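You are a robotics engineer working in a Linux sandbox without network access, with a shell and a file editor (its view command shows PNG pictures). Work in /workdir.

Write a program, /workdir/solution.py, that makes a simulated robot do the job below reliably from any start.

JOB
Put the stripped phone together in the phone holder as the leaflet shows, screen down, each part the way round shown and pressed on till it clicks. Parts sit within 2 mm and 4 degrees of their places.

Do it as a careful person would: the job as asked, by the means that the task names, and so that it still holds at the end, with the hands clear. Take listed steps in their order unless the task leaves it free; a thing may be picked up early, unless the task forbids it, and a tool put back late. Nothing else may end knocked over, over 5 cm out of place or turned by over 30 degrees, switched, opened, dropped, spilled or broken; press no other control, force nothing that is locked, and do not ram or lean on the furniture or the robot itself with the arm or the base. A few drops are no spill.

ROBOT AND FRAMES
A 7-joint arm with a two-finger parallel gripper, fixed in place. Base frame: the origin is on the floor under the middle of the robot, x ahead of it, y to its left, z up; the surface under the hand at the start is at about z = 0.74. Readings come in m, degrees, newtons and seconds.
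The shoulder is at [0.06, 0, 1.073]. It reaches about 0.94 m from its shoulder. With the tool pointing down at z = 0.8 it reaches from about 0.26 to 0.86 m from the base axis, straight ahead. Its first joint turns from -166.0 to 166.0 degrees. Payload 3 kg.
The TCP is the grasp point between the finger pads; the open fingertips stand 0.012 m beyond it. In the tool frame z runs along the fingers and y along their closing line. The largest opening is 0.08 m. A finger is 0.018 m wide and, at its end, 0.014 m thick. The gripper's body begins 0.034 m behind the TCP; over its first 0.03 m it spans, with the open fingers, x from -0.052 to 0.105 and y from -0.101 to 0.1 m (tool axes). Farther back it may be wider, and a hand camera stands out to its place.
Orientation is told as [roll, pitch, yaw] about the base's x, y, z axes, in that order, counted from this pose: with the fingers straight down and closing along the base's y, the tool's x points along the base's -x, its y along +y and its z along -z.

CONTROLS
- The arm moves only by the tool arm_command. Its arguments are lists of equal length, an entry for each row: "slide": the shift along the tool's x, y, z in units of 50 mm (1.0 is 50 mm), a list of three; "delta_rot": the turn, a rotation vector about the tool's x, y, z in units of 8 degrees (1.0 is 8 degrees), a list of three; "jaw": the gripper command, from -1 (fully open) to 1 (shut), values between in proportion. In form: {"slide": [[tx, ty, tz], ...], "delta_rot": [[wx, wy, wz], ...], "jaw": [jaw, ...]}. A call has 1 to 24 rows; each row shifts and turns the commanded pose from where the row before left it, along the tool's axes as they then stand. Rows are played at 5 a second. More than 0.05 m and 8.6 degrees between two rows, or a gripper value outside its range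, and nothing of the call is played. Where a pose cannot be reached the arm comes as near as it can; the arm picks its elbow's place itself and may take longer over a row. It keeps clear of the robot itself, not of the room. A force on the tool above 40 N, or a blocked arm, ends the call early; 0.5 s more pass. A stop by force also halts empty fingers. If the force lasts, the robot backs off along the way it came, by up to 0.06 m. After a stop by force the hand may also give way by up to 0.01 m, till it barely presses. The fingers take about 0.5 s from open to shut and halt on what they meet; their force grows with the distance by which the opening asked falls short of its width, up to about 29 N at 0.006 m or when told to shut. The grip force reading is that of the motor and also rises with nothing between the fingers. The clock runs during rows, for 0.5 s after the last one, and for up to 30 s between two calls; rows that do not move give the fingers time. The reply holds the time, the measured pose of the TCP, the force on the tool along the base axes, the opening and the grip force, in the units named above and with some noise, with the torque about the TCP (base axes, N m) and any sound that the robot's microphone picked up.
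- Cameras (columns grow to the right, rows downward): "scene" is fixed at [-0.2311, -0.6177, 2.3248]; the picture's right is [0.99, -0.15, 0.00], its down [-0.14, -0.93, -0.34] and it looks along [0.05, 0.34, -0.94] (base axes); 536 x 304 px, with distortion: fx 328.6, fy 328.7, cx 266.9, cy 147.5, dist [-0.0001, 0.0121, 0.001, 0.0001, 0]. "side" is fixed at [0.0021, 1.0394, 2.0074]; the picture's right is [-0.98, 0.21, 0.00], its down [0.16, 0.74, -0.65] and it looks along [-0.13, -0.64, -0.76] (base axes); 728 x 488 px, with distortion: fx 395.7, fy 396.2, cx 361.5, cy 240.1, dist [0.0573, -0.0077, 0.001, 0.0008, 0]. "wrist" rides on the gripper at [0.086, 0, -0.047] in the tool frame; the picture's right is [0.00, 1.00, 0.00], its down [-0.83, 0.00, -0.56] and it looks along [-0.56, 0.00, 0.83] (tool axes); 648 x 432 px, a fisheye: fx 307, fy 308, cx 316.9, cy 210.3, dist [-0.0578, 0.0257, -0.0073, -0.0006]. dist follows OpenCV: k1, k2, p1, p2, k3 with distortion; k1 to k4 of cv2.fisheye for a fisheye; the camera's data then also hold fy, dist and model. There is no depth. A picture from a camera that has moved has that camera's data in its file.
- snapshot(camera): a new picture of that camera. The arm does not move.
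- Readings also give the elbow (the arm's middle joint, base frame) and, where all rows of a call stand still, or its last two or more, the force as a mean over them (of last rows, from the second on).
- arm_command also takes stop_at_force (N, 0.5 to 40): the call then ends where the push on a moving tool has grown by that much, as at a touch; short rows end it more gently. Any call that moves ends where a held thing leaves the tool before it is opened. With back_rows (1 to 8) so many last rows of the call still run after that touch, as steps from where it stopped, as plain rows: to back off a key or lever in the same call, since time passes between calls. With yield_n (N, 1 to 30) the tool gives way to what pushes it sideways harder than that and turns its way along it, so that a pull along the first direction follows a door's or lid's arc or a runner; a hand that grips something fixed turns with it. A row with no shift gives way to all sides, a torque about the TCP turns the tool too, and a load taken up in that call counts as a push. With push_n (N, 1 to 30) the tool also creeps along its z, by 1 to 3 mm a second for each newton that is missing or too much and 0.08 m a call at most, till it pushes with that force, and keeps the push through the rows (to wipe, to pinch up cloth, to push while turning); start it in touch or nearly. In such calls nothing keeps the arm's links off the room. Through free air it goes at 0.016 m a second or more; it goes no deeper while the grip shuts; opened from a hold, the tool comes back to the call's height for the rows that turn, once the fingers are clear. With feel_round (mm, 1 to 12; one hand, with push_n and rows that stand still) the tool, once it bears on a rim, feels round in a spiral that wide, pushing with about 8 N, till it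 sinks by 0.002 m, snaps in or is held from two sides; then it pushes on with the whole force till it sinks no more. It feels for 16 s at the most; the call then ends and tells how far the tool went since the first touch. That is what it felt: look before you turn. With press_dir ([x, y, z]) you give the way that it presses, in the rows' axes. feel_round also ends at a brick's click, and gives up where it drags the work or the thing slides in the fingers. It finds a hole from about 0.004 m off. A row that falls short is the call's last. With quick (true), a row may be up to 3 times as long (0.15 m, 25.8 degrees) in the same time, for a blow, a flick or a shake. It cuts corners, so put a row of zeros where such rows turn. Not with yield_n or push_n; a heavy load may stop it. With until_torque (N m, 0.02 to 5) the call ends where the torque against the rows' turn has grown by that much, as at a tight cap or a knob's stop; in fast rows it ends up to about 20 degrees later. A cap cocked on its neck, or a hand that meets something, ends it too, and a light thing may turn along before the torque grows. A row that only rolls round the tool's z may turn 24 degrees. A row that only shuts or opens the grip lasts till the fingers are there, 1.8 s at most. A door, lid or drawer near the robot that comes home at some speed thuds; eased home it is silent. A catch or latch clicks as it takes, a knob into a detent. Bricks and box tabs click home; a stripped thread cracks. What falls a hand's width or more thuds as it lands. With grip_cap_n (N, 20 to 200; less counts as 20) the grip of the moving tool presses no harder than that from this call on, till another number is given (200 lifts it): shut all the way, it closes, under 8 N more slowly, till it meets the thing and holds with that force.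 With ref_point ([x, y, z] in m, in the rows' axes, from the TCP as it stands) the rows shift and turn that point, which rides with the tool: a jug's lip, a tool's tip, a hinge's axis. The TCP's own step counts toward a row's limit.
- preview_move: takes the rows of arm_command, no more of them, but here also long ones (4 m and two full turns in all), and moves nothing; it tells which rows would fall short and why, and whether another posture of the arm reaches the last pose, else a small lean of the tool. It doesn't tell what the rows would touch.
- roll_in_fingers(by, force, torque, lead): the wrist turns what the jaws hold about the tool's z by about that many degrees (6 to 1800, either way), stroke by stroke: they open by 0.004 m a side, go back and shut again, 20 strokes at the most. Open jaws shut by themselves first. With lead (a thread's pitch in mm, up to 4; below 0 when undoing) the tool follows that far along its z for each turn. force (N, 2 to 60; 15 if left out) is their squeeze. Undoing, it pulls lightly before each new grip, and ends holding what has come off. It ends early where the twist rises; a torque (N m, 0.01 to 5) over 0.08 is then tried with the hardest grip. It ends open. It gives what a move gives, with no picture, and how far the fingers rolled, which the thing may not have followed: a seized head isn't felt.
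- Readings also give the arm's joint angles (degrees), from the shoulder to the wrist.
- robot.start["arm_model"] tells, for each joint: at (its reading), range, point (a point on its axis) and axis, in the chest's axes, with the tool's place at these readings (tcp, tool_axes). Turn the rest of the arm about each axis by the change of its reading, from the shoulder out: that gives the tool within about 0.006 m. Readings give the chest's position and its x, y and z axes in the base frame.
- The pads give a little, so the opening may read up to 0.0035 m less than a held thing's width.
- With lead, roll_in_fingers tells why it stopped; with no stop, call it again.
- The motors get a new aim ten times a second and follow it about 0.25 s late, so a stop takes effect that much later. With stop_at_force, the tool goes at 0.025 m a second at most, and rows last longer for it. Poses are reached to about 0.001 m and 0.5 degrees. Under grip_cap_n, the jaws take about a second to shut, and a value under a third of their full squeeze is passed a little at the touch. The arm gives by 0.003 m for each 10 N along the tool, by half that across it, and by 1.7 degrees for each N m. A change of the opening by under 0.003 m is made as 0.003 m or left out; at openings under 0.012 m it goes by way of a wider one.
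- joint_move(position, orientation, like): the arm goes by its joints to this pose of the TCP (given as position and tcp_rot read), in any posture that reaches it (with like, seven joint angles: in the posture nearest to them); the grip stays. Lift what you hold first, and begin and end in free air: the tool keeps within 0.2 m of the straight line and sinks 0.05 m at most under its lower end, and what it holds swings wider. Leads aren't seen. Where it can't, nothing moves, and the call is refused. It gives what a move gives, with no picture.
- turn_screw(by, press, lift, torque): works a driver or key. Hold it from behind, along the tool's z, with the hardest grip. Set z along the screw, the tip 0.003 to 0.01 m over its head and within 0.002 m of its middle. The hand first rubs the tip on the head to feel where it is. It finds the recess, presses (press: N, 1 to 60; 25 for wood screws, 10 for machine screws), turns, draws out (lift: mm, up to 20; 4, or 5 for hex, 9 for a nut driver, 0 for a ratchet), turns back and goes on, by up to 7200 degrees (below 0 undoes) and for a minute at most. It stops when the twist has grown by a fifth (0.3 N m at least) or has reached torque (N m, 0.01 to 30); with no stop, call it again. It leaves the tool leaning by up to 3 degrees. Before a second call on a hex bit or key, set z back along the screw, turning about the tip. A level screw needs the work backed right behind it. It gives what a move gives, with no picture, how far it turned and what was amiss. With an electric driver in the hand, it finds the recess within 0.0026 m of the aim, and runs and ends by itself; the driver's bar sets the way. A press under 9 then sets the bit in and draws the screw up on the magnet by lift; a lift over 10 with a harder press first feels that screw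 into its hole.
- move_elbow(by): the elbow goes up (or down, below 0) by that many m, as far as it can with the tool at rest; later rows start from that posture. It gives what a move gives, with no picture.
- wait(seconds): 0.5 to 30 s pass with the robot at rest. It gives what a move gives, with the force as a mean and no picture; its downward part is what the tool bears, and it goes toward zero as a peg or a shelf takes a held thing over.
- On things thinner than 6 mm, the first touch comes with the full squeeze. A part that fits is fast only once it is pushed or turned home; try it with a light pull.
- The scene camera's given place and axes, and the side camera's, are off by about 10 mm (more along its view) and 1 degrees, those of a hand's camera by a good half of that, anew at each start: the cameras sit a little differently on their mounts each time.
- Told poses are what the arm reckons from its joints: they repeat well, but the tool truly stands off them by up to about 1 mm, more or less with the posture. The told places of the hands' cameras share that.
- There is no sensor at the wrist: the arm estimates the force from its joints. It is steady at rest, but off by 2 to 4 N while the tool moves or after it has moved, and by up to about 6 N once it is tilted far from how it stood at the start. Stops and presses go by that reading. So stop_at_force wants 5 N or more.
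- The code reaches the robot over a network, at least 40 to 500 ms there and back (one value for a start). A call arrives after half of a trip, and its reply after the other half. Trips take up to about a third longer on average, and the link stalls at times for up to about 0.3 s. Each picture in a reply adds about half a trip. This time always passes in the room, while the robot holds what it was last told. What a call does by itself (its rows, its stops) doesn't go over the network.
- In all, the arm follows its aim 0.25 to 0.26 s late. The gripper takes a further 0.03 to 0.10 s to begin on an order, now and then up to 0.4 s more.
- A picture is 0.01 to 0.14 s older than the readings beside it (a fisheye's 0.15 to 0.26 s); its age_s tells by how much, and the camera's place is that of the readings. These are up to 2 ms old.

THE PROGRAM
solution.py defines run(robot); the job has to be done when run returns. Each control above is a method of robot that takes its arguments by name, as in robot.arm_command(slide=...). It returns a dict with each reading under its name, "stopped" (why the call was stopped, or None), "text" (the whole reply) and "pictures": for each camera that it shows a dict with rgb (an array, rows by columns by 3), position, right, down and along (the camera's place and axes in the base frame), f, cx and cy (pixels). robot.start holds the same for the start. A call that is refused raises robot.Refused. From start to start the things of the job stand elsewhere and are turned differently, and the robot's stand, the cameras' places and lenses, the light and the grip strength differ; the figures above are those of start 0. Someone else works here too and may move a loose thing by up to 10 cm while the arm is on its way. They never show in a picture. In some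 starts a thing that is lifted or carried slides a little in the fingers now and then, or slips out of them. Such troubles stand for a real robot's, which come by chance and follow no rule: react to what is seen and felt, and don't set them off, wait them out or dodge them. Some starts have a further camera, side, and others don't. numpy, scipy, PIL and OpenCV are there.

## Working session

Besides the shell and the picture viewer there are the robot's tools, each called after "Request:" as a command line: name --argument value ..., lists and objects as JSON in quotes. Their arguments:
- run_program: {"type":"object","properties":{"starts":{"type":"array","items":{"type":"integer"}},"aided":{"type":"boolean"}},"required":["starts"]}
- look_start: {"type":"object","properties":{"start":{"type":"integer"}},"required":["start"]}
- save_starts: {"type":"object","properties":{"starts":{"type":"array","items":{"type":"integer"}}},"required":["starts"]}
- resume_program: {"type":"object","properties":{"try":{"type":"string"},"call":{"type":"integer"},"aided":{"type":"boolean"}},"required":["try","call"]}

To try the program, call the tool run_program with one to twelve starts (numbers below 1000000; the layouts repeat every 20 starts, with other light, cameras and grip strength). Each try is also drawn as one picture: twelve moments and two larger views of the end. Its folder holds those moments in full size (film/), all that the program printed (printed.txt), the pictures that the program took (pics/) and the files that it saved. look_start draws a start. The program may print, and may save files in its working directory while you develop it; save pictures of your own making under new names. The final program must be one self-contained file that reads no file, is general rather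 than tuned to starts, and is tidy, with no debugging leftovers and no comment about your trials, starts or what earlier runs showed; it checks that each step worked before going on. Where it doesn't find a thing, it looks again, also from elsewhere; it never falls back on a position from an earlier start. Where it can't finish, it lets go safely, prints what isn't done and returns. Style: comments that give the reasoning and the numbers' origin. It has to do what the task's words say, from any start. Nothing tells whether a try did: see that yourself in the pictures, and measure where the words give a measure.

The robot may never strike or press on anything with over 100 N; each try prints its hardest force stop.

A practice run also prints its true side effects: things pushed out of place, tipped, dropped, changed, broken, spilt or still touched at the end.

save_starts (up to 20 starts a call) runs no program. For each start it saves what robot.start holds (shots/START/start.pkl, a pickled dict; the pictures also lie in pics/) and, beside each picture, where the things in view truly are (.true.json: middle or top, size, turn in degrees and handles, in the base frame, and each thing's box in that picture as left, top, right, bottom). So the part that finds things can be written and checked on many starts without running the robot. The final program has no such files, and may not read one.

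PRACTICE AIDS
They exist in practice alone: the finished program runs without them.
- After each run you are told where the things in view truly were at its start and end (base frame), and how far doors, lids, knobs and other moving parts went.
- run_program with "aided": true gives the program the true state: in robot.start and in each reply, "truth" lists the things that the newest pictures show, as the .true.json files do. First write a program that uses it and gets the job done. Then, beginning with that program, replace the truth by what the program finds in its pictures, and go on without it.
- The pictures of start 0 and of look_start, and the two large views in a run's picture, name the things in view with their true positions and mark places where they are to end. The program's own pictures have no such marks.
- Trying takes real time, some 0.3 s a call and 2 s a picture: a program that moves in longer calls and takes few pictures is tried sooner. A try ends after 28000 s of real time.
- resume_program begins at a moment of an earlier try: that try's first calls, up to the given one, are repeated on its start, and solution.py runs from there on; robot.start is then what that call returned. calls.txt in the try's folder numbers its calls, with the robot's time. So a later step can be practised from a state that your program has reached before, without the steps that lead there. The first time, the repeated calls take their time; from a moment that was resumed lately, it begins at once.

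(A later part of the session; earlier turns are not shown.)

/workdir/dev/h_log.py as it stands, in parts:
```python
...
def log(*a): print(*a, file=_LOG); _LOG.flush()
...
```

```bash
cd /workdir; cat src/d_arm.py; cat dev/src_v1/e_job.py
```

```text
# --------------------------------------------------------------------------------------
# The arm
# --------------------------------------------------------------------------------------

class Trouble(Exception):
    """A step didn't work out; whoever catches this looks again and tries anew."""


def stance(point, yaw, pitch=0.0, roll=0.0):
    """A pose of the tool. At yaw 0 the camera is on the -x side; pitch swings the wrist to +x."""
    return pose(*point, yaw, pitch, roll) @ DOWN


def angles_of(tool):
    """Yaw, pitch and roll of a pose of the tool."""
    return Rotation.from_matrix((tool @ DOWN)[:3, :3]).as_euler('xyz', degrees=True)[::-1]


class Arm:
    def __init__(self, robot):
        self.robot, self.reply = robot, robot.start
        self.aim = self.here                # the commanded pose, from which the next row counts
        self.jaw = 1 - np.clip(self.opening, 0, 80) / 40
        self.clicks = 0

        # The wrist camera's pose in tool axes: as told for now, and exact after Job.calibrate.
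        picture, camera = robot.start['pictures']['wrist'], np.eye(4)
        camera[:3, :3] = Rotation.from_matrix(np.column_stack([picture[k] for k in ('right', 'down', 'along')])).as_matrix()
        camera[:3, 3] = 1000 * np.asarray(picture['position'])
        self.mount = inv(self.here) @ camera

        model = robot.start['arm_model']
        points, along = 1000 * np.array(model['point']), np.array(model['tool_axes'])[:, 2]
        hand = 1000 * np.array(model['tcp']) - points[5]
        self.shoulder = 1000 * np.array(robot.start['chest position']) + points[1]
        self.stretch = norm(points[3] - points[1]) + norm(points[5] - points[3])
        self.hand_length, self.hand_offset = hand @ along, norm(np.cross(hand, along))
        self.roll_range = model['range'][6]

    @property
    def here(self):
        return stance(1000 * np.array(self.reply['position']), *self.reply['tcp_rot'][::-1])

    @property
    def opening(self):
        return 1000 * self.reply['grip_width']

    @property
    def load(self):
        return self.reply['force'][2]

    def bearing(self, tool):
        return np.degrees(np.arctan2(*(tool[:2, 3] - self.shoulder[:2])[::-1]))

    def last_joint(self, tool):
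        """With the tool pointing down, the last joint stands near the arm's bearing less the yaw."""
        middle = np.mean(self.roll_range)
        return middle + wrap(self.bearing(tool) - angles_of(tool)[0] - middle)

    def spare_reach(self, tool):
        """By how much the arm could stretch further at this pose."""
        flange = tool[:3, 3] - self.hand_length * tool[:3, 2] - self.shoulder
        along = flange @ tool[:3, 2]
        return self.stretch - np.hypot(along, norm(flange - along * tool[:3, 2]) - self.hand_offset)

    def reaches(self, tool):
        # The margins keep off the stretched elbow and allow for the roughness of last_joint.
        low, high = self.roll_range
        return self.spare_reach(tool) > 8 and low + 12 < self.last_joint(tool) < high - 12

    def play(self, poses, **options):
        """Sends the tool through the poses, a row each. A stop raises Trouble."""
        for first in range(0, len(poses), 24):
            rows = []
            for target in poses[first:first + 24]:
                rows.append(gap(self.aim, target))
                self.aim = target
            rows = np.array(rows)
            self.reply = self.robot.arm_command(slide=(rows[:, :3] / 50).tolist(), delta_rot=(rows[:, 3:] / 8).tolist(),
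                                                jaw=[self.jaw] * len(rows), **options)
            self.clicks += sum(line.startswith('heard') and 'snap' in line for line in self.reply['text'].splitlines())
            if self.reply['stopped']:
                self.aim = self.here
                raise Trouble('the arm stopped: %s' % self.reply['stopped'])

    def go(self, target, step=35.0, still=2, **options):
        """Goes straight to a pose in free air, turning the way that the last joint allows."""
        start, end = angles_of(self.aim), angles_of(target)
        start[0] += 360 * np.round((self.bearing(self.aim) - self.reply['joint angles'][6] - start[0]) / 360)
        end[0] = self.bearing(target) - self.last_joint(target)
        origin, way = self.aim[:3, 3], target[:3, 3] - self.aim[:3, 3]
        count = int(max(norm(way) / step, norm(end - start) / 7.5)) + 1
        self.play([stance(origin + k * way, *(start + k * (end - start))) for k in np.arange(1, count + 1) / count]
                  + [target] * still, **options)
        if still:
            self.retally(0.7)

    def retally(self, share):
        """Rows count from the commanded pose, which no reply tells, so self.aim drifts on long ways.
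        At rest in free air the reading shows it again, but for a scatter of 0.3 mm."""
        self.aim = self.aim @ nudge(share * gap(self.aim, self.here))

    def travel(self, target, height):
        """Goes to a pose by way of at least that height."""
        height = max(height, target[2, 3])
        if self.aim[2, 3] < height - 1:
            self.go(raised(self.aim, height - self.aim[2, 3]), still=0)
        if height > target[2, 3] + 1:
            self.go(raised(target, height - target[2, 3]), still=0)
        self.go(target)

    def settle(self, target, within=0.3):
        """Goes to a pose, and comes anew from above while the scatter leaves the tool beside it."""
        self.go(target)
        for k in range(8):
            if norm(self.here[:2, 3] - target[:2, 3]) < within:
                break
            self.play([raised(target, 3)] * 2 + [target] * 2)
            self.retally(0.4)

    def descend(self, height, step, until):
        """Goes straight down to that height, or till until(the load gained) holds; returns that gain.

        The force reading is only good at rest, hence the steps. Rows of 0.5 mm are slow enough
        to meet something rigid, and the arm's give then adds no more than 3 N for each mm.
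        """
        idle, gain = self.load, 0.0
        while not until(gain) and self.aim[2, 3] > height + 0.01:
            by = min(step, self.aim[2, 3] - height)
            rows = int(np.ceil(by / 0.5))
            self.play([raised(self.aim, -by * min(k / rows, 1)) for k in range(1, rows + 3)])
            gain = self.load - idle
            self.trace += '%.1f:%.0f%s ' % (self.here[2, 3] - height, gain, '*' * self.clicks if 'snap' in self.reply['text'] else '')  #dbg
        return gain

    trace = ''  #dbg
    def set_jaws(self, opening, rows=4, **options):
        self.jaw = 1 - np.clip(opening, 0, 80) / 40
        self.play([self.aim] * rows, **options)

    def view_of(self, reply):
        return View(reply['pictures']['wrist'], self.here, self.opening, self.mount)

    def look(self):
        return self.view_of(self.robot.snapshot(camera='wrist'))


LENS = np.array([86.0, 0.0, -47.0])         # the wrist camera in tool axes


def viewpoint(point, distance, angle, yaw, pitch=0.0, roll=0.0):
    """The pose of the tool from which the camera sees a point at that distance, and at that angle
    to the fingers' direction. The picture spans -5 to 73 degrees; the fingers stand at 55."""
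    tool = stance((0, 0, 0), yaw, pitch, roll)
    sight = LENS + distance * np.array([-np.sin(np.radians(angle)), 0, np.cos(np.radians(angle))])
    return pose(*(point - apply(tool, sight))) @ tool



# --------------------------------------------------------------------------------------
# The job
# --------------------------------------------------------------------------------------

TABLE = 740.0
MOUNT_SLACK = np.array([6, 6, 10, 0.7, 0.7, 0.7])
Grip = namedtuple('Grip', 'tool turn width opening')


def top_of(part):
    return max(s.top for s in part.shapes)


def length_of(part):
    return max(part.shapes[0].w, part.shapes[0].h)


def is_small(part):
    return length_of(part) < 20


def touched(gain):
    return gain > 4


class Job:
    def __init__(self, robot):
        self.arm = Arm(robot)
        self.holder = self.rest = self.floor = None
        self.frame_in_holder = pose(z=PAD_TOP)
        self.last_seen = {}
        self.done = []

    @property
    def clear(self):
        """The height of the TCP at which what it holds passes over everything on the mat."""
        return self.holder[2, 3] + 39 + TIP

    def find_holder(self):
        arm = self.arm
        view = arm.view_of(arm.robot.start)
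        for _, where in search(view, HOLDER, MAT, pose(400, 0, TABLE), 600, 90):
            arm.travel(viewpoint(where[:3, 3], 350, 25, arm.bearing(where)), TABLE + 310)
            found = locate(arm.look(), HOLDER, MAT, where, 60, 15, (15, 15, 15, 3, 3, 8))
            if found and found.support > 0.6:
                holder = levelled(found.pose)
                self.holder = holder if holder[:2, 1] @ holder[:2, 3] > 0 else holder @ pose(yaw=180)
                return
        raise Trouble('the holder is not to be found')

    def calibrate(self):
        arm, rough, told = self.arm, self.holder, self.arm.mount
        views, seen = [], []

        def disagreement(x):
            holder, mount = rough @ pose(*x[:4]), told @ nudge(x[4:])
            return np.concatenate([gap(holder, v.tool @ mount @ s) for v, s in zip(views, seen)] + [0.3 * x[4:] / MOUNT_SLACK])

        for turn, distance, angle, pitch in ((90, 190, 25, 0), (45, 150, 28, 0), (90, 130, 30, 20), (135, 160, 22, -20),
                                             (180, 170, 35, 25), (180, 140, 30, 0), (225, 150, 28, 0)):
            tool = viewpoint(apply(self.holder, (0, 0, PAD_TOP)), distance, angle, yaw_of(rough) + turn, pitch)
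            if not arm.reaches(tool):
                continue
            arm.travel(tool, 0)
            view = arm.look()
            found = locate(view, HOLDER, MAT, self.holder, 25, 8, (10, 10, 15, 3, 3, 5))
            if found and found.support > 0.7:
                views.append(view)
                seen.append(inv(view.camera) @ found.pose)
                x = least_squares(disagreement, np.zeros(10)).x
                self.holder, arm.mount = rough @ pose(*x[:4]), told @ nudge(x[4:])
        for v in views:
            v.camera = v.tool @ arm.mount
        found = fit(HOLDER, self.holder, views, (5, 5, 5, 0, 0, 2), mount_slack=MOUNT_SLACK)
        self.holder, arm.mount = found.pose, arm.mount @ found.mount
        self.floor = self.holder[2, 3] + PAD_TOP + FLOOR
        log('holder', ps(self.holder), 'mount', gap(told, arm.mount), 'support %.2f' % found.support, len(views))  #dbg

    def seat(self, part):
        return self.holder @ self.frame_in_holder @ pose(*part.seat) @ pose(z=FLOOR)

    def scenery(self):
        return [(HOLDER, self.holder)] + [(p.shapes, self.seat(p)) for p in self.done]

    def overview(self, x, y):
        self.arm.travel(viewpoint(apply(self.holder, (x, y, 0)), 270, 22, yaw_of(self.holder) + 180), self.clear)
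        return self.arm.look()

    def hints(self, part):
        if part.name in self.last_seen:
            yield self.last_seen[part.name]
        side = 235 if length_of(part) > 56.5 else -235
        if part.slot:
            if self.rest is not None:
                yield self.rest @ pose(*part.slot, PEDESTAL)
            found = locate(self.overview(side, -15), SMALL_REST, MAT, self.holder @ pose(side, -15), 120, 60, (5, 5, 0.5, 0.3, 0.3, 4))
            if found and found.support > 0.6:
                self.rest = levelled(found.pose)
                yield self.rest @ pose(*part.slot, PEDESTAL)
        for x, y in ((side, -15), (0, -15), (-side, -15)):
            about = self.holder @ pose(x, y, PEDESTAL)
            for _, where in search(self.overview(x, y), part.shapes, CREAM, about, 170, part.period / 2):
                yield where

    def plan_grip(self, part, where):
        arm, body = self.arm, part.shapes[0]
        tip = part.tip if where[2, 3] > self.holder[2, 3] + PEDESTAL - 2.5 else max(part.tip, 0.5)
        ways = [(turn, 0, 0, 0) for turn in (part.turn, part.turn - 180)]
        if not is_small(part):
            ways += [(180, 0, roll, shift) for roll, shift in ((1.5, 0), (3, 0), (4, 0), (4, -3), (4, -6)) for roll, shift in ((roll, shift), (-roll, -shift))]
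        ways += [(turn, pitch, 0, 0) for lean in range(0, 31, 5) for turn, pitch in ((270, lean), (90, -lean))]
        for turn, pitch, roll, shift in ways:
            width = body.h if turn % 180 == 0 else body.w
            tool = stance(where[:3, 3] + (0, 0, tip), yaw_of(where) + turn, pitch, roll) @ pose(0, shift, -TIP)
            if width < 72 and arm.reaches(tool):
                return Grip(tool, turn, width, min(80, width + 8 + 2 * abs(shift)))
        raise Trouble('the %s is out of reach' % part.name)

    def inspect(self, part, hint):
        arm = self.arm
        grip = self.plan_grip(part, hint)
        arm.jaw = 1 - max(grip.opening, 20) / 40
        arm.travel(viewpoint(hint[:3, 3], 120 if is_small(part) else 170, 18, *angles_of(grip.tool)), self.clear)
        steep = arm.look()
        slack = (3, 3, 1.5, 0.3, 0.3, 6 if part.period else 0)
        found = locate(steep, part.shapes, CREAM, hint, 16, min(20, part.period / 2), slack)
        log('  steep', found and (ps(found.pose), '%.2f' % found.support))  #dbg
        if not found or found.support < 0.5:
            return None
        grip = self.plan_grip(part, found.pose)
        arm.jaw = 1 - grip.opening / 40
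        arm.go(raised(grip.tool, 24))
        near = arm.look()
        found = fit(part.shapes, found.pose, [steep, near], slack, reach=4)
        alone = fit(part.shapes, found.pose, [near], (0.3, 0.3, 0.1, 0, 0, 0))
        log('  both', ps(found.pose), '%.2f %.2f' % (found.support, alone.support), gap(found.pose, alone.pose)[:3])  #dbg
        return alone.pose if alone.support > 0.4 else None

    def pick(self, part):
        arm = self.arm
        where = next((w for w in (self.inspect(part, h) for h in self.hints(part)) if w is not None), None)
        if where is None:
            raise Trouble('the %s is not to be found' % part.name)
        self.last_seen[part.name] = where
        grip = self.plan_grip(part, where)
        log('  grip', grip.turn, angles_of(grip.tool)[1:], 'spare %.0f' % arm.spare_reach(grip.tool))  #dbg
        arm.settle(raised(grip.tool, top_of(part) - part.tip + 2))
        arm.descend(grip.tool[2, 3], 2.5, touched)
        before = gap(grip.tool, arm.here)  #dbg
        arm.set_jaws(grip.width - 2.7, rows=6, grip_cap_n=20)
        held = inv(arm.here) @ where
        log('  gripped %.1f of %.1f, %.0f N, load %.0f' % (arm.opening, grip.width, arm.reply['grip_force'], arm.load), before[:3], gap(grip.tool, arm.here)[:3])  #dbg
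        if not -2.5 < arm.opening - grip.width < 1:
            raise Trouble('the %s is not between the fingers' % part.name)
        held = pose(held[0, 3], 0, held[2, 3]) @ inv(stance((0, 0, 0), grip.turn, angles_of(grip.tool)[1]))
        found, _ = self.in_hand(part, grip, held, 'gripped')
        if part is PARTS[0] and found.support > 0.5:
            arm.mount = pose(y=-np.clip(found.pose[1, 3], -1, 1)) @ arm.mount
        arm.go(raised(arm.aim, 9), step=3, still=0)
        return grip, held

    def in_hand(self, part, grip, held, label):
        arm = self.arm
        arm.label, arm.extra = label, dict(held=held, part=part.name, frame=self.frame_in_holder, holder=self.holder, floor=self.floor)  #dbg
        view = arm.look()
        expected = view.tool @ held
        across = grip.turn % 180 == 0
        extent = (0, 1, 2.5, 8, 0, 0) if across else (1, 0, 2.5, 0, 8, 0)
        slide = 0.3 if is_small(part) else 2
        slack = (slide, 1, 2, 4, 2, 0.5) if across else (1, slide, 2, 2, 4, 0.5)
        found = fit(part.shapes, sweep(view, part.shapes, raised(expected, 0.7), extent), [view], slack, prior=expected)
        log('  %s' % label, (inv(view.tool) @ found.pose - held)[:3, 3], gap(expected, found.pose)[3:], '%.2f' % found.support, 'opening %.1f' % arm.opening)  #dbg
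        return found._replace(pose=inv(view.tool) @ found.pose), view

    def set_down(self, grip, target):
        arm = self.arm
        arm.settle(raised(target, 6))
        arm.trace = ''  #dbg
        gain = arm.descend(target[2, 3] - 3, 1.2, touched)
        log('  down', gap(target, arm.here), arm.trace)  #dbg
        arm.set_jaws(grip.width + 4)

    def square(self, part, grip):
        arm, clicks = self.arm, self.arm.clicks
        tool = self.seat(part) @ stance((0, 0, TIP + 3.4), grip.turn)
        tool[2, 3] += self.floor - self.seat(part)[2, 3] + part.seat[2]
        arm.settle(tool)
        arm.set_jaws(grip.width - 2.7, rows=6)
        arm.trace = ''  #dbg
        arm.descend(tool[2, 3] - 5, 1, lambda gain: gain > 7 or arm.clicks > clicks)
        log('  square', arm.opening, gap(tool, arm.here)[:3], arm.trace)  #dbg
        arm.set_jaws(grip.width + 4)

    def press(self, part, clicks):
        arm, seat = self.arm, self.seat(part)
        home = self.floor + part.pressed + TIP
        arm.go(raised(arm.here, max(5, home + 7 - arm.here[2, 3])), step=4, still=0)
        arm.set_jaws(part.spread)
        arm.settle(stance([*seat[:2, 3], home + 3.5], yaw_of(seat) + part.turn), 0.7)
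        arm.trace = ''  #dbg
        arm.descend(home - 18, 1.3, lambda gain: gain > (7 if arm.clicks > clicks or not part.pressed else 30))
        proud = arm.here[2, 3] - home
        log('  press', ' '.join('%.1f:%s' % (float(s.split(':')[0]) - 18, s.split(':')[1]) for s in arm.trace.split()))  #dbg
        arm.go(raised(arm.here, 20), step=5, still=0)
        return proud

    def mount_part(self, part):
        arm = self.arm
        log('====', part.name, arm.robot.n)  #dbg
        while True:
            grip, held = self.pick(part)
            if (grip.turn - part.turn) % 180 == 0 and abs(angles_of(grip.tool)[1]) < 1:
                break
            spot = self.holder @ pose(0, -105)
            target = spot @ inv(held)
            arm.travel(raised(target, 20), self.clear)
            self.set_down(grip, target)
            arm.go(raised(arm.here, 15), step=4, still=0)
            self.last_seen[part.name] = spot
        arm.travel(raised(self.seat(part) @ inv(held), 20), self.clear)
        found, view = self.in_hand(part, grip, held, 'hover')
        kept = np.zeros(6)
        if not is_small(part) and found.support > 0.45:
            kept[3:5] = np.clip(gap(held, found.pose)[3:5], -3, 3)
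            held = found.pose
        found = fit(HOLDER, self.holder, [view], (1, 1, 0.5, 0, 0, 0.5), self.scenery()[1:] + [(part.shapes, view.tool @ held)])
        log('  holder at hover', gap(self.holder, found.pose), '%.2f' % found.support, found.count)  #dbg
        self.holder = found.pose
        clicks = arm.clicks
        self.set_down(grip, self.seat(part) @ nudge(kept) @ inv(held))
        if is_small(part) and part.period and arm.clicks == clicks:
            self.square(part, grip)
        proud = self.press(part, clicks)
        arm.jaw = 0
        arm.travel(viewpoint(self.seat(part)[:3, 3], 130, 18, yaw_of(self.holder) + part.turn), self.clear)
        arm.label = 'check'  #dbg
        view = arm.look()
        found = fit(part.shapes, self.seat(part), [view], (1, 1, 0.3, 0.1, 0.1, 3 if part.period else 0), self.scenery())
        log('  RESULT', part.name, 'proud %.1f' % proud, gap(self.seat(part), found.pose)[[0, 1, 5]], '%.2f' % found.support, 'clicks', arm.clicks)  #dbg
        if not self.done:
            holder = fit(HOLDER, self.holder, [view], (1, 1, 0.5, 0, 0, 0.5), [(part.shapes, found.pose)]).pose
            x, y, _, _, _, yaw = gap(holder, found.pose)
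            log('  frame in holder', gap(holder, found.pose))  #dbg
            self.frame_in_holder = pose(x, y, PAD_TOP, yaw)
            self.floor += proud
        self.done.append(part)


def run(robot):
    job = Job(robot)
    job.find_holder()
    job.calibrate()
    for part in PARTS:
        job.mount_part(part)
    job.arm.go(raised(job.arm.aim, 120))
```

```bash
cd /workdir; cat dev/build.py dev/h_log.py dev/mkres.py dev/h_x.py dev/off.py; cat dev/t12.py; ls runs | tail -30; ls runs/019_start8 2>/dev/null
```

```text
import glob,sys,re
t=''.join(open(f).read() for f in sorted(glob.glob('/workdir/src/*.py')))
clean=''.join(l for l in t.splitlines(True) if not l.rstrip().endswith('#dbg'))
open('/workdir/dev/prog.py','w').write(clean)
if len(sys.argv)>1:
    if sys.argv[1]=='-': open('/workdir/solution.py','w').write(clean)
    else: open('/workdir/solution.py','w').write(t+''.join(open(f).read() for f in sys.argv[1:]))


# ======================= development harness =======================
import pickle as _pk, time as _time, traceback as _tb, sys as _sys
np.set_printoptions(precision=2, suppress=True, linewidth=200)
_LOG = open('log.txt', 'w'); _META = []; _T0 = _time.time()
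def log(*a): print(*a, file=_LOG); _LOG.flush()
def ps(m): return '[%.1f %.1f %.1f | %.1f %.1f %.1f]' % (*m[:3, 3], *Rotation.from_matrix(m[:3, :3]).as_euler('xyz', degrees=True)[::-1])
class _Robot:
    def __init__(s, r): s.r = r; s.start = r.start; s.Refused = r.Refused; s.n = 0; s.truth = r.start.get('truth'); s.known = {}; s.note(s.truth)
    def note(s, truth):
        for t in truth or []:
            if 'size' not in t or any(k in t['name'] for k in ('thumb','plug','controller')): continue
            new = (tuple(np.round(1e3 * np.array(t['centre']))), t['yaw'], t['tilt']); old = s.known.get(t['name'])
            if old and (norm(np.subtract(new[0], old[0])) > 0.5 or new[1:] != old[1:]): log('      truth', t['name'], [int(v) for v in new[0]], new[1:])
            s.known[t['name']] = new
    def __getattr__(s, name):
        def call(**kw):
            s.n += 1; r = getattr(s.r, name)(**kw)
            if name == 'snapshot': s.truth = r.get('truth'); s.note(s.truth)
            extra = [l for l in r['text'].split('\n') if l.split(':')[0] not in ('t','position','tcp_rot','force','moment','grip_width','grip_force','joint angles','elbow','chest position','chest axes','stops so far','mean force') and not l.startswith('joints allow')]
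            if name != 'snapshot' and extra: log('      #%d %s: %s' % (s.n, name, ' | '.join(extra)))
            return r
        return call
_look = Arm.look
def _look2(s):
    v = _look(s); v.n = s.robot.n
    _META.append(dict(n=s.robot.n, tool=s.here, opening=s.opening, mount=s.mount, truth=s.robot.truth, label=s.__dict__.pop('label', _sys._getframe(1).f_code.co_name), part=_STATE.get('part'), extra=s.__dict__.pop('extra', {})))
    _pk.dump(_META, open('meta.pkl', 'wb')); return v
Arm.look = _look2
_STATE = {}
_mp = Job.mount_part
def _mp2(s, part):
    _STATE['part'] = part.name; return _mp(s, part)
Job.mount_part = _mp2
_run = run
def run(robot):
    robot = _Robot(robot)
    try: _run(robot)
    except Exception: log(_tb.format_exc()); print('EXC', _tb.format_exc().splitlines()[-1])
    log('calls', robot.n, 'time %.0f' % (_time.time() - _T0))
# python dev/mkres.py run call [part] -> dev/h_state.py with the job's state at that call
import sys,pickle,numpy as np
M=pickle.load(open('/workdir/runs/%s/meta.pkl'%sys.argv[1],'rb')); n=int(sys.argv[2])
last=[m for m in M if m['n']<=n][-1]
m=[m for m in M if m['n']<=n and m['extra']][-1]; e=m['extra']
A=lambda a:'None' if a is None else 'np.array(%r)'%(np.asarray(a).tolist(),)
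part=sys.argv[3] if len(sys.argv)>3 else last['part']
open('/workdir/dev/h_state.py','w').write('''
def restore(robot):
    if 'wrist' not in robot.start['pictures']: robot.start['pictures'].update(robot.r.snapshot(camera='wrist')['pictures'])
    j = Job(robot); j.holder = %s; j.frame_in_holder = %s; j.arm.mount = %s; j.floor = %r; j.rest = %s
    k = [p.name for p in PARTS].index(%r); j.done = PARTS[:k]; _STATE['part'] = PARTS[k].name
    if robot.start['grip_force'] > 5: j.arm.jaw = 1.0
    return j, PARTS[k], %s
KEY={'frame':'phone frame','headphone module':'headphone','earpiece':'earpiece','coin motor':'coin','main board':'main board','camera':'square camera','charging board':'charging board','inner cover':'inner cover','loudspeaker':'loudspeaker','battery':'battery','back shell':'back shell'}
def truth(j, part, tag=''):
    j.arm.label = tag; j.arm.look(); t = [t for t in j.arm.robot.truth if KEY[part.name] in t['name'] and 'size' in t]
    return '%%s %%s y%%d t%%d' %% (tag, [round(1e3 * v) for v in t[0]['centre']], t[0]['yaw'], t[0]['tilt']) if t else tag + ' ?'
'''%(A(e['holder']),A(e['frame']),A(last['mount']),float(e['floor']),A(e.get('rest')),part,A(e['held'])))
print(m['n'],m['label'],part)
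KEY={'frame':'phone frame','headphone module':'headphone','earpiece':'earpiece','coin motor':'coin','main board':'main board','camera':'square camera','charging board':'charging board','inner cover':'inner cover','loudspeaker':'loudspeaker','battery':'battery','back shell':'back shell'}
def _run(robot):
    j = Job(robot); arm = j.arm; j.find_holder(); j.calibrate()
    rng = np.random.default_rng(int(abs(robot.start['position'][0]) * 1e4))
    for part in PARTS[1:] + PARTS[:1]:
        _STATE['part'] = part.name
        try:
            grip, held = j.pick(part)
            origin = arm.here[:3, 3]
            target = raised(j.seat(part) @ inv(held), 20); target[2, 3] = j.clear
            poses = []; play = arm.play; aim = arm.aim
            def fake(p, **k): poses.extend(p); arm.aim = p[-1]
            arm.play = fake; arm.go(raised(aim, j.clear - aim[2, 3]), still=0); n0 = len(poses); arm.go(target, still=0)
            del arm.play; arm.aim = aim
            k = int(rng.integers(0, min(n0 + 5, len(poses) - 2)))
            if k >= n0: arm.play(poses[:n0]); poses = poses[n0:]; k -= n0
            rows = []
            for t in poses[:k + 3]: rows.append(gap(arm.aim, t)); arm.aim = t
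            rows = np.array(rows); op = 1 - min(80, grip.width + 8) / 40
            arm.reply = robot.arm_command(slide=(rows[:, :3] / 50).tolist(), delta_rot=(rows[:, 3:] / 8).tolist(), jaw=[arm.jaw] * (k + 1) + [op] * 2)
            arm.jaw = op; arm.aim = arm.here
            at = arm.here[:3, 3].copy(); at[2] = 748
            arm.travel(viewpoint(at, 230, 20, yaw_of(j.holder) + 180), j.clear); arm.label = 'drop-far'; arm.look()
            t = [t for t in robot.truth if KEY[part.name] in t['name'] and 'size' in t]
            if not t: log('DROP', part.name, 'unseen'); continue
            t = t[0]; c = 1e3 * np.array(t['centre'])
            log('DROP %-17s row %d moved %3.0f from hand %3.0f z %.0f yaw %+.0f tilt %d' % (part.name, k, norm(c[:2] - origin[:2]), norm(c[:2] - at[:2]), c[2], t['yaw'] - yaw_of(j.last_seen[part.name]), t['tilt']), t['size'])
            for turn in (180, 120):
                tool = viewpoint(c, 120 if is_small(part) else 170, 18, yaw_of(j.holder) + turn)
                if arm.reaches(tool): arm.travel(tool, j.clear); arm.label = 'drop-near'; arm.look()
        except Trouble as e:
            log('DROP', part.name, 'TROUBLE', e); arm.set_jaws(60); arm.go(raised(arm.here, 40))
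import sys,time,json,pickle,glob,os; sys.path.insert(0,'/workdir/dev')
from prog import *
np.set_printoptions(precision=2,suppress=True,linewidth=200)
def ps(m): return '[%.1f %.1f %.1f | %.1f %.1f %.1f]' % (*m[:3, 3], *Rotation.from_matrix(m[:3, :3]).as_euler('xyz', degrees=True)[::-1])
def rundir(r):
    return r if os.path.isdir(r) else glob.glob('/workdir/runs/'+r)[0]
def metas(run):
    M=pickle.load(open(rundir(run)+'/meta.pkl','rb'))
    F=sorted(glob.glob(rundir(run)+'/pics/*_wrist.png'),key=lambda f:int(os.path.basename(f).split('_')[0]))[-len(M):]
    for m,f in zip(M,F): m['file']=f[:-4]
    return M
def view(run,m,mount=None):
    f=m['file']; pic=json.load(open(f+'.json')); pic['rgb']=cv2.imread(f+'.png')[...,::-1]
    v=View(pic,m['tool'],m['opening'],m['mount'] if mount is None else mount); v.n=m['n']; return v
def overlay(v,shapes,where,others=(),k=4,box=None,text='',gamma=0.8,reach=1.5):
    e=v.expect(shapes,where,others)
    if box is None:
        p=v.project(apply(where,rims(shapes[:1],0.8)[0])); c=(p.min(0)+p.max(0))/2; h=(p.max(0)-p.min(0)).max()/2+12
    else: c,h=np.array(box[:2],float),box[2]
    S=k if k>20 else int(2*h*k); k=S/(2*h)
    M=np.array([[k,0,S/2-k*c[0]],[0,k,S/2-k*c[1]]]); im=cv2.warpAffine(v.rgb,M,(S,S),flags=cv2.INTER_CUBIC)
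    im=np.ascontiguousarray((255*(np.clip(im,0,255)/255)**gamma).astype(np.uint8))
    if len(e.points):
        p=e.pixels; found,weight,_=v.measure(e,reach); miss=np.abs(np.sum((p-found)*e.across,1))
        for q,w,m in zip(p@M[:,:2].T+M[:,2],weight,miss):
            cv2.circle(im,(int(q[0]*4),int(q[1]*4)),3,(0,255,0) if w>0.5 and m<0.8 else (255,0,0) if w>0.5 else (255,0,255),-1,cv2.LINE_AA,2)
    for i,t in enumerate(text.split('\n')): cv2.putText(im,t,(3,13+13*i),0,0.42,(255,255,0),2); cv2.putText(im,t,(3,13+13*i),0,0.42,(0,0,0),1)
    return im
def sheet(ims,cols,f='/workdir/v/a.png'):
    ims=list(ims)
    while len(ims)%cols: ims.append(0*ims[0])
    cv2.imwrite(f,np.vstack([np.hstack(ims[k:k+cols]) for k in range(0,len(ims),cols)])[...,::-1])
KEY={'frame':'phone frame','headphone module':'headphone','earpiece':'earpiece','coin motor':'coin','main board':'main board','camera':'square camera','charging board':'charging board','inner cover':'inner cover','loudspeaker':'loudspeaker','battery':'battery','back shell':'back shell'}
PART={p.name:p for p in PARTS}
def tru(m,name=None):
    t=[t for t in m['truth'] or [] if KEY[name or m['part']] in t['name'] and 'size' in t]
    return t[0] if t else None
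def crop(v,c,h,S=200,text=''):
    k=S/(2*h); M=np.array([[k,0,S/2-k*c[0]],[0,k,S/2-k*c[1]]]); im=np.ascontiguousarray(np.clip(cv2.warpAffine(v.rgb,M,(S,S),flags=cv2.INTER_CUBIC),0,255).astype(np.uint8))
    for i,t in enumerate(text.split('\n')): cv2.putText(im,t,(3,13+13*i),0,0.42,(255,255,0),2); cv2.putText(im,t,(3,13+13*i),0,0.42,(0,0,0),1)
    return im
from off import *
rng=np.random.default_rng(1); R={}
for s in sys.argv[1:]:
    M=metas('019_start'+s)
    for name,part in PART.items():
        hs=[m for m in M if m['part']==name and m['label']=='hover']; gs=[m for m in M if m['part']==name and m['label']=='gripped']
        if not hs: continue
        g,h=view('',gs[-1]),view('',hs[-1]); held=hs[-1]['extra']['held']
        if name=='frame': g=view('',gs[-1],hs[-1]['mount'])
        a=track(g,part,pose(z=-0.7)@held,False); t0=time.time(); b=track(h,part,a.pose,True); dt=time.time()-t0
        d=b.pose[:3,3]-a.pose[:3,3]; row=[a.support,b.support,d[0],d[2],dt]
        if s=='18': print(name,np.round(row,2))
        for k in range(3):
            ang=rng.uniform(0,2*np.pi) if k else 0; sl=rng.uniform(2.5,6)*np.array([np.cos(ang)*rng.choice([-1,1]),0,0.4*np.sin(ang)])
            c=track(h,part,pose(*-sl)@b.pose,True); e=c.pose[:3,3]-b.pose[:3,3]
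            row+= [c.support, norm(e) if not is_small(part) else abs(e[2]+sl[2])]
        if s!='18': R.setdefault(name,[]).append(row)
pickle.dump(R,open('/tmp/R%s.pkl'%sys.argv[1],'wb'))
015_start17
015_start2
015_start9
016_start9
017_start9
018_start9
019_start10
019_start12
019_start13
019_start15
019_start18
019_start19
019_start3
019_start4
019_start5
019_start6
019_start7
019_start8
020_start7
021_start7
022_start7
023_start7
024_start7
025_start7
026_start7
027_start10
027_start3
027_start4
027_start5
027_start6
calls.txt
film
film.png
log.txt
meta.pkl
pics
printed.txt
solution.py
```

View /workdir/start0/pics/000_wrist.png

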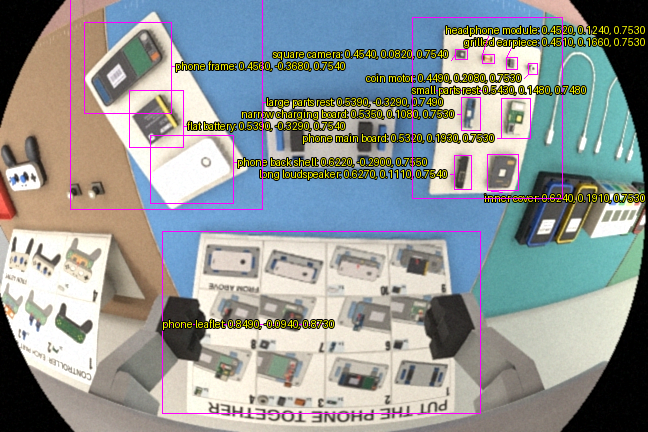

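```bash
cd /workdir; grep -v truth runs/019_start3/log.txt | cut -c1-220 | head -130
```

```text
holder [503.8 385.2 740.4 | -45.2 0.0 0.0] mount [-1.65 -0.06 -9.71 -0.24 -0.28  0.08] support 0.94 7
==== frame 20
  steep ('[569.7 146.2 751.7 | -44.7 0.1 0.1]', '0.83')
  both [570.4 146.8 751.3 | -44.6 0.1 0.0] 0.56 0.71 [0.13 0.04 0.06]
  grip 180 [0. 0.] spare 264
  gripped 56.2 of 56.8, 18 N, load 2 [-0.08  0.35  0.09] [-0.08  0.35  0.19]
  gripped [ 0.14 -0.48 -0.58] [ 1.41  0.41 -0.15] 0.61 opening 56.2
  hover [ 0.11  0.02 -0.54] [ 1.45  0.43 -0.15] 0.56 opening 56.2
  holder at hover [-0.02 -0.35  0.25  0.    0.    0.07] 0.77 222
  down [ 0.13 -0.16 -0.38 -0.3   0.2   0.08] 8.1:-0 7.3:1 5.4:2 4.5:1 3.5:1 3.4:4 3.4:8 
  press 3.0:-0 1.8:1 0.3:2 0.3:4 0.2:6 0.2:10
  RESULT frame proud 0.2 [ 0.12 -0.36  0.01] 0.80 clicks 0
  frame in holder [ 0.02 -0.09 17.44  0.03  0.11  0.1 ]
==== headphone module 66
  steep ('[303.1 431.6 750.1 | -34.8 -0.0 0.0]', '0.98')
  both [303.0 431.2 751.5 | -34.4 -0.1 0.0] 0.80 0.96 [ 0.17  0.06 -0.01]
  grip 90 [0. 0.] spare 300
  gripped 11.3 of 12.5, 18 N, load 1 [-0.19 -0.1  -0.43] [-0.19 -0.1  -0.03]
  gripped [ 0.1   0.23 -0.83] [ 2.37 -0.25  0.13] 0.89 opening 11.3
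  hover [-0.06  0.21 -0.99] [-1.33 -0.18  0.1 ] 0.85 opening 11.3
  holder at hover [-0.1  -0.05 -0.04  0.    0.   -0.04] 0.82 344
  down [-0.46  0.2  -1.37  0.    0.   -0.01] 8.3:-1 7.2:-0 5.1:1 4.6:2 4.5:4 4.4:6 
      #112 arm_command: heard: snap
  square 11.299999999999999 [ 0.03 -0.01  1.3 ] 4.4:2 4.4:2 4.3:4 3.7:6* 
  press 2.6:1 1.5:1 0.2:2 0.2:4 0.1:5 0.0:9
  RESULT headphone module proud -0.0 [-0.76  0.34 -0.21] 0.83 clicks 1
==== earpiece 126
  steep ('[268.2 454.9 752.5 | -36.0 -0.0 0.0]', '0.89')
  both [268.5 455.1 751.2 | -35.8 0.0 -0.0] 0.82 0.86 [ 0.19 -0.02 -0.  ]
  grip 90 [0. 0.] spare 294
  gripped 6.8 of 8.1, 25 N, load 4 [ 0.39 -0.16 -0.6 ] [ 0.21  0.09 -0.6 ]
  gripped [-0.01 -0.   -0.55] [-3.49  0.33 -0.01] 0.94 opening 6.8
  hover [ 0.02  0.   -0.52] [-0.77 -0.21  0.  ] 0.67 opening 6.8
  holder at hover [ 0.08  0.09 -0.13  0.    0.    0.06] 0.79 287
  down [-0.2   0.32 -1.12  0.2   0.    0.05] 8.0:-2 6.9:-1 4.8:-1 4.5:-0 4.3:2 4.1:4 4.1:6 
      #161 arm_command: heard: snap
  square 6.8 [-0.03 -0.1   1.1 ] 4.9:2 4.7:2 3.9:4** 
  press 2.4:-0 1.4:0 0.6:-0 0.2:2 0.2:4 0.1:7 0.1:9
  RESULT earpiece proud 0.1 [ 0.14  0.56 -0.07] 0.71 clicks 2
==== coin motor 176
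  steep ('[233.7 479.2 752.0 | -35.2 0.0 -0.0]', '0.76')
  both [234.0 479.2 751.4 | -35.2 -0.1 -0.1] 0.77 0.93 [0.16 0.09 0.02]
  grip 90 [0. 0.] spare 285
  gripped 9.5 of 11.0, 18 N, load 1 [-0.18  0.12 -0.28] [-0.18  0.12 -0.28]
  gripped [ 0.04  0.25 -0.21] [ 0.03  0.47 -0.  ] 0.99 opening 9.5
  hover [ 0.08  0.28 -0.3 ] [ 1.14  0.58 -0.  ] 1.00 opening 9.7
  holder at hover [ 0.05  0.18  0.09  0.    0.   -0.06] 0.78 238
  down [-0.09  0.06 -0.96 -0.2   0.1   0.09] 7.5:0 6.4:-0 4.4:0 4.2:2 4.0:5 
      #214 arm_command: heard: snap
  press 2.2:2 1.2:3 0.1:1*** -0.1:6 -0.2:8
  RESULT coin motor proud -0.2 [-0.5   0.29 -0.  ] 0.81 clicks 3
==== main board 220
  steep ('[296.2 535.2 751.7 | -35.2 -0.3 -0.1]', '0.85')
  both [296.3 535.5 751.5 | -35.2 -0.3 0.2] 0.79 0.85 [0.06 0.08 0.05]
  grip 180 [0. 0.] spare 211
  gripped 52.2 of 53.0, 18 N, load 1 [-0.25  0.22  0.23] [-0.25  0.22  0.23]
  gripped [ 0.09  0.07 -0.24] [ 0.11 -0.15 -0.11] 0.81 opening 52.2
  hover [-0.1   0.05 -0.24] [ 0.03  0.24 -0.17] 0.86 opening 52.2
  holder at hover [-0.02 -0.26  0.18  0.    0.    0.  ] 0.73 197
  down [ 0.1  -0.48 -3.33 -0.   -0.   -0.14] 8.0:0 6.8:1 6.4:4 6.3:6 
      #257 arm_command: heard: snap
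  press 2.4:-0 1.3:1 1.2:5 1.1:8 1.0:10 0.9:11 0.0:13****
  RESULT main board proud -0.0 [0.09 0.42 0.2 ] 0.79 clicks 4
==== camera 261
  steep ('[337.6 406.1 751.4 | -35.2 0.0 -0.0]', '0.98')
  both [337.9 406.3 751.6 | -35.3 -0.1 0.0] 0.84 0.87 [-0.02  0.08 -0.01]
  grip 180 [0. 0.] spare 303
  gripped 9.7 of 11.1, 18 N, load 2 [ 0.23  0.3  -0.19] [ 0.23  0.3  -0.19]
  gripped [-0.07 -0.07  0.22] [-1.61 -2.15 -0.01] 0.89 opening 9.7
  hover [-0.04  0.12  0.11] [-1.43 -0.04 -0.01] 0.91 opening 9.7
  holder at hover [-0.04 -0.08  0.02  0.    0.   -0.03] 0.80 249
  down [ 0.35  0.06 -1.05  0.2  -0.1   0.16] 7.6:-1 6.8:1 5.5:0 4.2:2 4.1:3 4.1:5 
  square 9.700000000000001 [ 0.08 -0.44  1.3 ] 4.6:1 3.9:1 3.8:4 3.7:7 3.7:9 
      #302 arm_command: heard: snap
  press 2.6:0 1.6:1 0.6:1 0.3:4 0.2:6 0.1:10
  RESULT camera proud 0.1 [ 0.37  0.75 -0.07] 0.38 clicks 5
==== charging board 316
  steep ('[365.7 486.5 751.7 | -35.1 0.1 0.0]', '0.94')
  both [365.8 486.7 751.5 | -35.0 0.2 0.0] 0.83 0.78 [0.05 0.08 0.03]
  grip 180 [0. 0.] spare 222
  gripped 43.0 of 43.5, 17 N, load 2 [-0.3  -0.06  0.93] [-0.3  -0.06  0.93]
  gripped [ 0.18 -0.06 -0.55] [-1.24  0.29 -0.26] 0.79 opening 43.0
  hover [-0.16 -0.06 -0.33] [-1.29  0.48 -0.33] 0.81 opening 43.0
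  holder at hover [-0.02  0.7  -0.02  0.    0.   -0.05] 0.76 173
  down [-0.11 -0.42 -4.03 -0.   -0.1   0.14] 8.0:-1 7.2:2 7.1:3 7.0:7 
      #351 arm_command: heard: snap
  press 2.0:0 1.1:1 1.0:3 0.9:5 0.7:7 -0.3:8******
  RESULT charging board proud -0.3 [0.55 0.06 1.46] 0.75 clicks 6
==== inner cover 355
  steep ('[353.1 607.9 752.0 | -35.4 0.2 -0.1]', '0.94')
  both [353.0 608.1 751.7 | -35.3 1.1 -0.1] 0.92 0.91 [ 0.    0.02 -0.01]
  grip 180 [0. 0.] spare 124
  gripped 55.6 of 56.2, 17 N, load 2 [ 0.04 -0.03 -0.22] [ 0.04 -0.03 -0.22]
  gripped [-0.46  0.13 -0.17] [-0.26  0.12  0.07] 0.88 opening 55.6
  hover [-0.63  0.13 -0.15] [-0.16 -0.    0.07] 0.96 opening 55.6
  holder at hover [ 0.19 -0.74 -0.2   0.    0.    0.05] 0.86 187
  down [ 0.33 -0.78 -1.7  -0.   -0.    0.2 ] 7.5:2 6.4:1 5.2:0 4.7:1 4.7:4 
      #396 arm_command: heard: snap
  press 2.1:-1 1.7:1 1.6:4 1.4:6 1.3:9 1.2:11 0.3:14*******
  RESULT inner cover proud 0.3 [ 0.16  0.31 -0.19] 0.84 clicks 7
==== loudspeaker 400
  steep ('[418.4 562.1 751.5 | -35.2 0.1 0.0]', '0.88')
  both [418.4 562.1 751.5 | -35.1 0.4 -0.0] 0.94 1.00 [0.08 0.01 0.07]
  grip 180 [0. 0.] spare 132
  gripped 52.6 of 53.5, 17 N, load 2 [-0.26  0.23  0.37] [-0.18  0.17  0.37]
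  gripped [ 0.34  0.14 -0.67] [-0.88  1.55 -0.03] 1.00 opening 52.6
  hover [ 0.22  0.11 -0.57] [-0.74  1.36 -0.04] 0.95 opening 52.6
  holder at hover [-0.05  0.34  0.26  0.    0.   -0.04] 0.81 219
  down [ 0.13 -0.15 -1.05 -0.    0.   -0.14] 7.4:-0 6.5:-0 5.3:1 4.4:1 4.2:3 4.1:8 
      #438 arm_command: heard: snap
  press 2.5:1 1.1:5 1.0:7 0.9:9 0.8:11 0.3:12********
  RESULT loudspeaker proud 0.3 [0.32 0.33 0.29] 0.70 clicks 8
==== battery 442
  steep ('[633.3 211.8 750.3 | -44.7 -0.1 0.0]', '0.91')
  both [633.7 211.7 751.4 | -44.6 0.5 -0.0] 0.91 0.94 [0.12 0.05 0.11]
  grip 180 [0. 0.] spare 186
  gripped 52.4 of 53.4, 18 N, load 1 [-0.19  0.42 -0.24] [-0.11  0.35 -0.14]
  gripped [ 0.07  0.13 -0.69] [-0.69  0.18 -0.14] 0.89 opening 52.4
  hover [-0.46  0.15 -0.2 ] [-0.78  0.   -0.11] 0.87 opening 52.4
  holder at hover [ 0.05 -0.08 -0.18  0.    0.    0.07] 0.81 193
  down [ 0.06 -0.05 -1.15  0.2   0.2  -0.  ] 8.0:0 6.8:0 5.4:1 4.4:1 4.2:4 4.2:6 
      #482 arm_command: heard: snap
  press 2.0:1 1.4:2 1.3:5 1.2:8 1.1:10 0.2:12*********
  RESULT battery proud 0.2 [ 0.21 -0.07  0.48] 0.77 clicks 9
==== back shell 486
  steep ('[697.8 277.2 751.1 | -44.8 -0.0 -0.1]', '1.00')
  both [698.2 277.6 751.2 | -44.7 0.1 0.1] 0.78 0.91 [-0.01  0.03 -0.  ]
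  grip 180 [0. 0.] spare 103
  gripped 59.0 of 59.9, 18 N, load 2 [-0.01  0.34  0.21] [-0.01  0.34  0.11]
  gripped [-0.3   0.15 -0.46] [-0.78  0.06 -0.06] 0.84 opening 59.0
```

```bash
cd /workdir; tail -22 runs/019_start8/log.txt | cut -c1-240; echo; tail -22 runs/019_start12/log.txt | cut -c1-240; echo; head -30 runs/019_start18/log.txt | cut -c1-240; sed -n 340,352p runs/019_start8/calls.txt | cut -c1-200
```

```text
  File "solution.py", line 886, in run
    job.mount_part(part)
    ~~~~~~~~~~~~~~^^^^^^
  File "solution.py", line 921, in _mp2
    _STATE['part'] = part.name; return _mp(s, part)
                                       ~~~^^^^^^^^^
  File "solution.py", line 852, in mount_part
    arm.travel(raised(self.seat(part) @ inv(held), 20), self.clear)
    ~~~~~~~~~~^^^^^^^^^^^^^^^^^^^^^^^^^^^^^^^^^^^^^^^^^^^^^^^^^^^^^
  File "solution.py", line 580, in travel
    self.go(raised(self.aim, height - self.aim[2, 3]), still=0)
    ~~~~~~~^^^^^^^^^^^^^^^^^^^^^^^^^^^^^^^^^^^^^^^^^^^^^^^^^^^^
  File "solution.py", line 566, in go
    self.play([stance(origin + k * way, *(start + k * (end - start))) for k in np.arange(1, count + 1) / count]
    ~~~~~~~~~^^^^^^^^^^^^^^^^^^^^^^^^^^^^^^^^^^^^^^^^^^^^^^^^^^^^^^^^^^^^^^^^^^^^^^^^^^^^^^^^^^^^^^^^^^^^^^^^^^
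              + [target] * still, **options)
              ^^^^^^^^^^^^^^^^^^^^^^^^^^^^^^
  File "solution.py", line 557, in play
    raise Trouble('the arm stopped: %s' % self.reply['stopped'])
<run_path>.Trouble: the arm stopped: stopped in row 1: the held thing left the tool; the commanded pose is now the measured one

calls 350 time 769

  File "solution.py", line 886, in run
    job.mount_part(part)
    ~~~~~~~~~~~~~~^^^^^^
  File "solution.py", line 921, in _mp2
    _STATE['part'] = part.name; return _mp(s, part)
                                       ~~~^^^^^^^^^
  File "solution.py", line 852, in mount_part
    arm.travel(raised(self.seat(part) @ inv(held), 20), self.clear)
    ~~~~~~~~~~^^^^^^^^^^^^^^^^^^^^^^^^^^^^^^^^^^^^^^^^^^^^^^^^^^^^^
  File "solution.py", line 582, in travel
    self.go(raised(target, height - target[2, 3]), still=0)
    ~~~~~~~^^^^^^^^^^^^^^^^^^^^^^^^^^^^^^^^^^^^^^^^^^^^^^^^
  File "solution.py", line 566, in go
    self.play([stance(origin + k * way, *(start + k * (end - start))) for k in np.arange(1, count + 1) / count]
    ~~~~~~~~~^^^^^^^^^^^^^^^^^^^^^^^^^^^^^^^^^^^^^^^^^^^^^^^^^^^^^^^^^^^^^^^^^^^^^^^^^^^^^^^^^^^^^^^^^^^^^^^^^^
              + [target] * still, **options)
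              ^^^^^^^^^^^^^^^^^^^^^^^^^^^^^^
  File "solution.py", line 557, in play
    raise Trouble('the arm stopped: %s' % self.reply['stopped'])
<run_path>.Trouble: the arm stopped: stopped in row 4: the held thing left the tool; the commanded pose is now the measured one

calls 344 time 802

holder [504.1 525.3 740.1 | -45.1 0.0 0.0] mount [ 0.1   2.36 -0.06 -0.08 -0.27  0.07] support 0.94 6
==== frame 18
  steep ('[606.8 297.3 751.3 | -44.6 0.4 0.2]', '0.85')
  both [607.0 297.3 751.5 | -44.7 0.2 0.2] 0.77 0.71 [0.04 0.02 0.04]
  grip 180 [0. 0.] spare 175
  gripped 56.1 of 56.8, 18 N, load 1 [0.05 0.49 0.92] [-0.09  0.21  0.72]
  gripped [-0.16 -0.09  0.32] [ 0.21  0.24 -0.09] 0.65 opening 56.1
      truth phone frame [502, 529, 778] (-45.0, 1)
  hover [-0.81 -0.    0.06] [ 0.21  0.7  -0.06] 0.39 opening 56.0
  holder at hover [ 0.35  0.05 -0.03  0.    0.    0.08] 0.88 234
  down [-0.08 -0.47 -1.92 -0.1  -0.3   0.24] 8.0:0 6.7:-0 6.4:3 6.2:4 4.9:4 
  press 2.5:0 1.5:2 1.5:5 1.4:7 1.4:8
      truth phone frame [502, 528, 761] (-45.0, 1)
  RESULT frame proud 1.4 [ 0.16  0.41 -0.41] 0.33 clicks 0
  frame in holder [ 0.27  0.46 17.8  -0.01  0.08 -0.33]
==== headphone module 57
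  steep ('[270.5 523.9 749.0 | -38.7 -0.0 0.0]', '0.98')
  both [270.2 523.3 751.4 | -38.7 -0.0 -0.0] 0.88 0.90 [ 0.05  0.17 -0.03]
  grip 90 [0. 0.] spare 232
  gripped 11.4 of 12.5, 16 N, load 0 [-0.2  -0.08 -0.45] [-0.2  -0.08 -0.35]
      truth headphone module [270, 524, 754] (-38.0, 2)
  gripped [-0.04 -0.04 -0.64] [-1.27  0.02  0.04] 0.79 opening 11.4
      truth headphone module [478, 574, 782] (-45.0, 1)
  hover [0.01 0.   0.5 ] [-0.67  0.36  0.12] 0.93 opening 11.3
  holder at hover [-0.22 -0.14  0.03  0.    0.   -0.04] 0.81 339
  down [-0.13 -0.14 -3.81 -0.4  -0.    0.27] 7.8:-0 7.0:1 6.8:4 
  square 11.1 [-0.64  0.22  0.5 ] 4.9:2 4.7:4 4.6:4 4.5:8 
  press 3.0:2 2.8:4 2.8:6 2.8:8 2.7:9 2.7:10 2.6:12 2.6:16 2.5:17 2.5:19 2.4:20 2.4:22 2.4:24 2.3:27 2.3:30 2.3:31
      truth phone frame [498, 531, 761] (-46.0, 1)
      truth headphone module [483, 574, 766] (-45.0, 11)
340 566.3 s arm_command
341 567.9 s arm_command
342 569.5 s arm_command
343 571.0 s arm_command
344 573.1 s arm_command
345 575.2 s arm_command
346 576.8 s arm_command
347 579.5 s arm_command
348 579.7 s snapshot
349 581.5 s arm_command
350 582.8 s arm_command
```

```bash
cd /workdir; python - <<'E'
import glob,re,collections
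R=collections.defaultdict(list)
for f in sorted(glob.glob('runs/01[59]_*/log.txt')):
    part=None
    for l in open(f):
        if l.startswith('===='): part=' '.join(l.split()[1:-1]); snapped=False; n0=None
        if l.startswith('  press'):
            st=[(float(s.split(':')[0]),float(s.split(':')[1].rstrip('*')),'*' in s) for s in l.split()[1:]]
            k=[i for i,s in enumerate(st) if s[2]]
            if k:
                pre=[s for s in st[:k[0]] if s[1]>=6]
                if pre: R[part].append('%.1f/%.0f'%(pre[0][0],pre[-1][1]))
            elif st[-1][1]>14: R[part].append('NO(%.1f)'%st[-1][0])
for p,v in R.items(): print(p,' '.join(v))
E
python - <<'E'
import glob,re,numpy as np
for f in sorted(glob.glob('/workdir/runs/01[59]_*/log.txt')):
    l=open(f).readline(); x,y,z,yaw=map(float,re.findall(r'-?\d+\.\d',l)[:4]); print(f.split('/')[3][4:],round(np.hypot(x,y)),round(np.degrees(np.arctan2(y,x-60))-90-yaw),end='; ')
E
```

```text
headphone module NO(-0.2) NO(2.3)
main board 1.2/12 0.9/13 1.0/15 1.1/12 0.8/13 1.3/10 1.1/12 1.2/13 1.1/13 1.2/12 1.1/11 0.9/12 0.9/12 1.0/11 0.9/9
charging board 0.9/7 0.6/9 0.9/9 0.7/13 0.4/7 0.9/7 0.7/8 0.9/6 1.0/9 1.2/10 0.7/7 0.6/9 0.7/9 1.0/7 1.0/8
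inner cover 1.5/10 1.3/11 1.3/11 1.2/12 1.0/10 1.5/14 1.5/11 1.4/10 1.4/12 1.4/11 1.1/10 1.2/12 1.5/10
loudspeaker 1.1/8 0.9/10 1.1/11 1.1/10 0.8/10 1.3/8 1.2/8 1.3/8 1.3/10 1.0/11 1.0/9 1.1/8 1.2/8
battery 1.2/10 1.2/9 1.1/7 0.8/7 0.8/10 1.0/10 1.0/8 1.3/6 1.1/9 1.2/10 1.0/7 1.0/8 1.1/9
back shell 1.5/22 1.4/22 1.4/23 1.2/21 1.1/23 1.4/23 1.7/24 1.8/22 2.0/23 1.4/22 1.4/22 1.4/21 1.6/19
camera NO(0.7)
start0 584 -9; start1 629 1; start14 643 -9; start17 731 9; start2 579 1; start9 733 -4; start10 691 -8; start12 634 -4; start13 731 9; start15 532 12; start18 728 5; start19 684 -4; start3 634 -4; start4 634 -4; start5 678 6; start6 579 1; start7 584 -5; start8 545 -11; 
```

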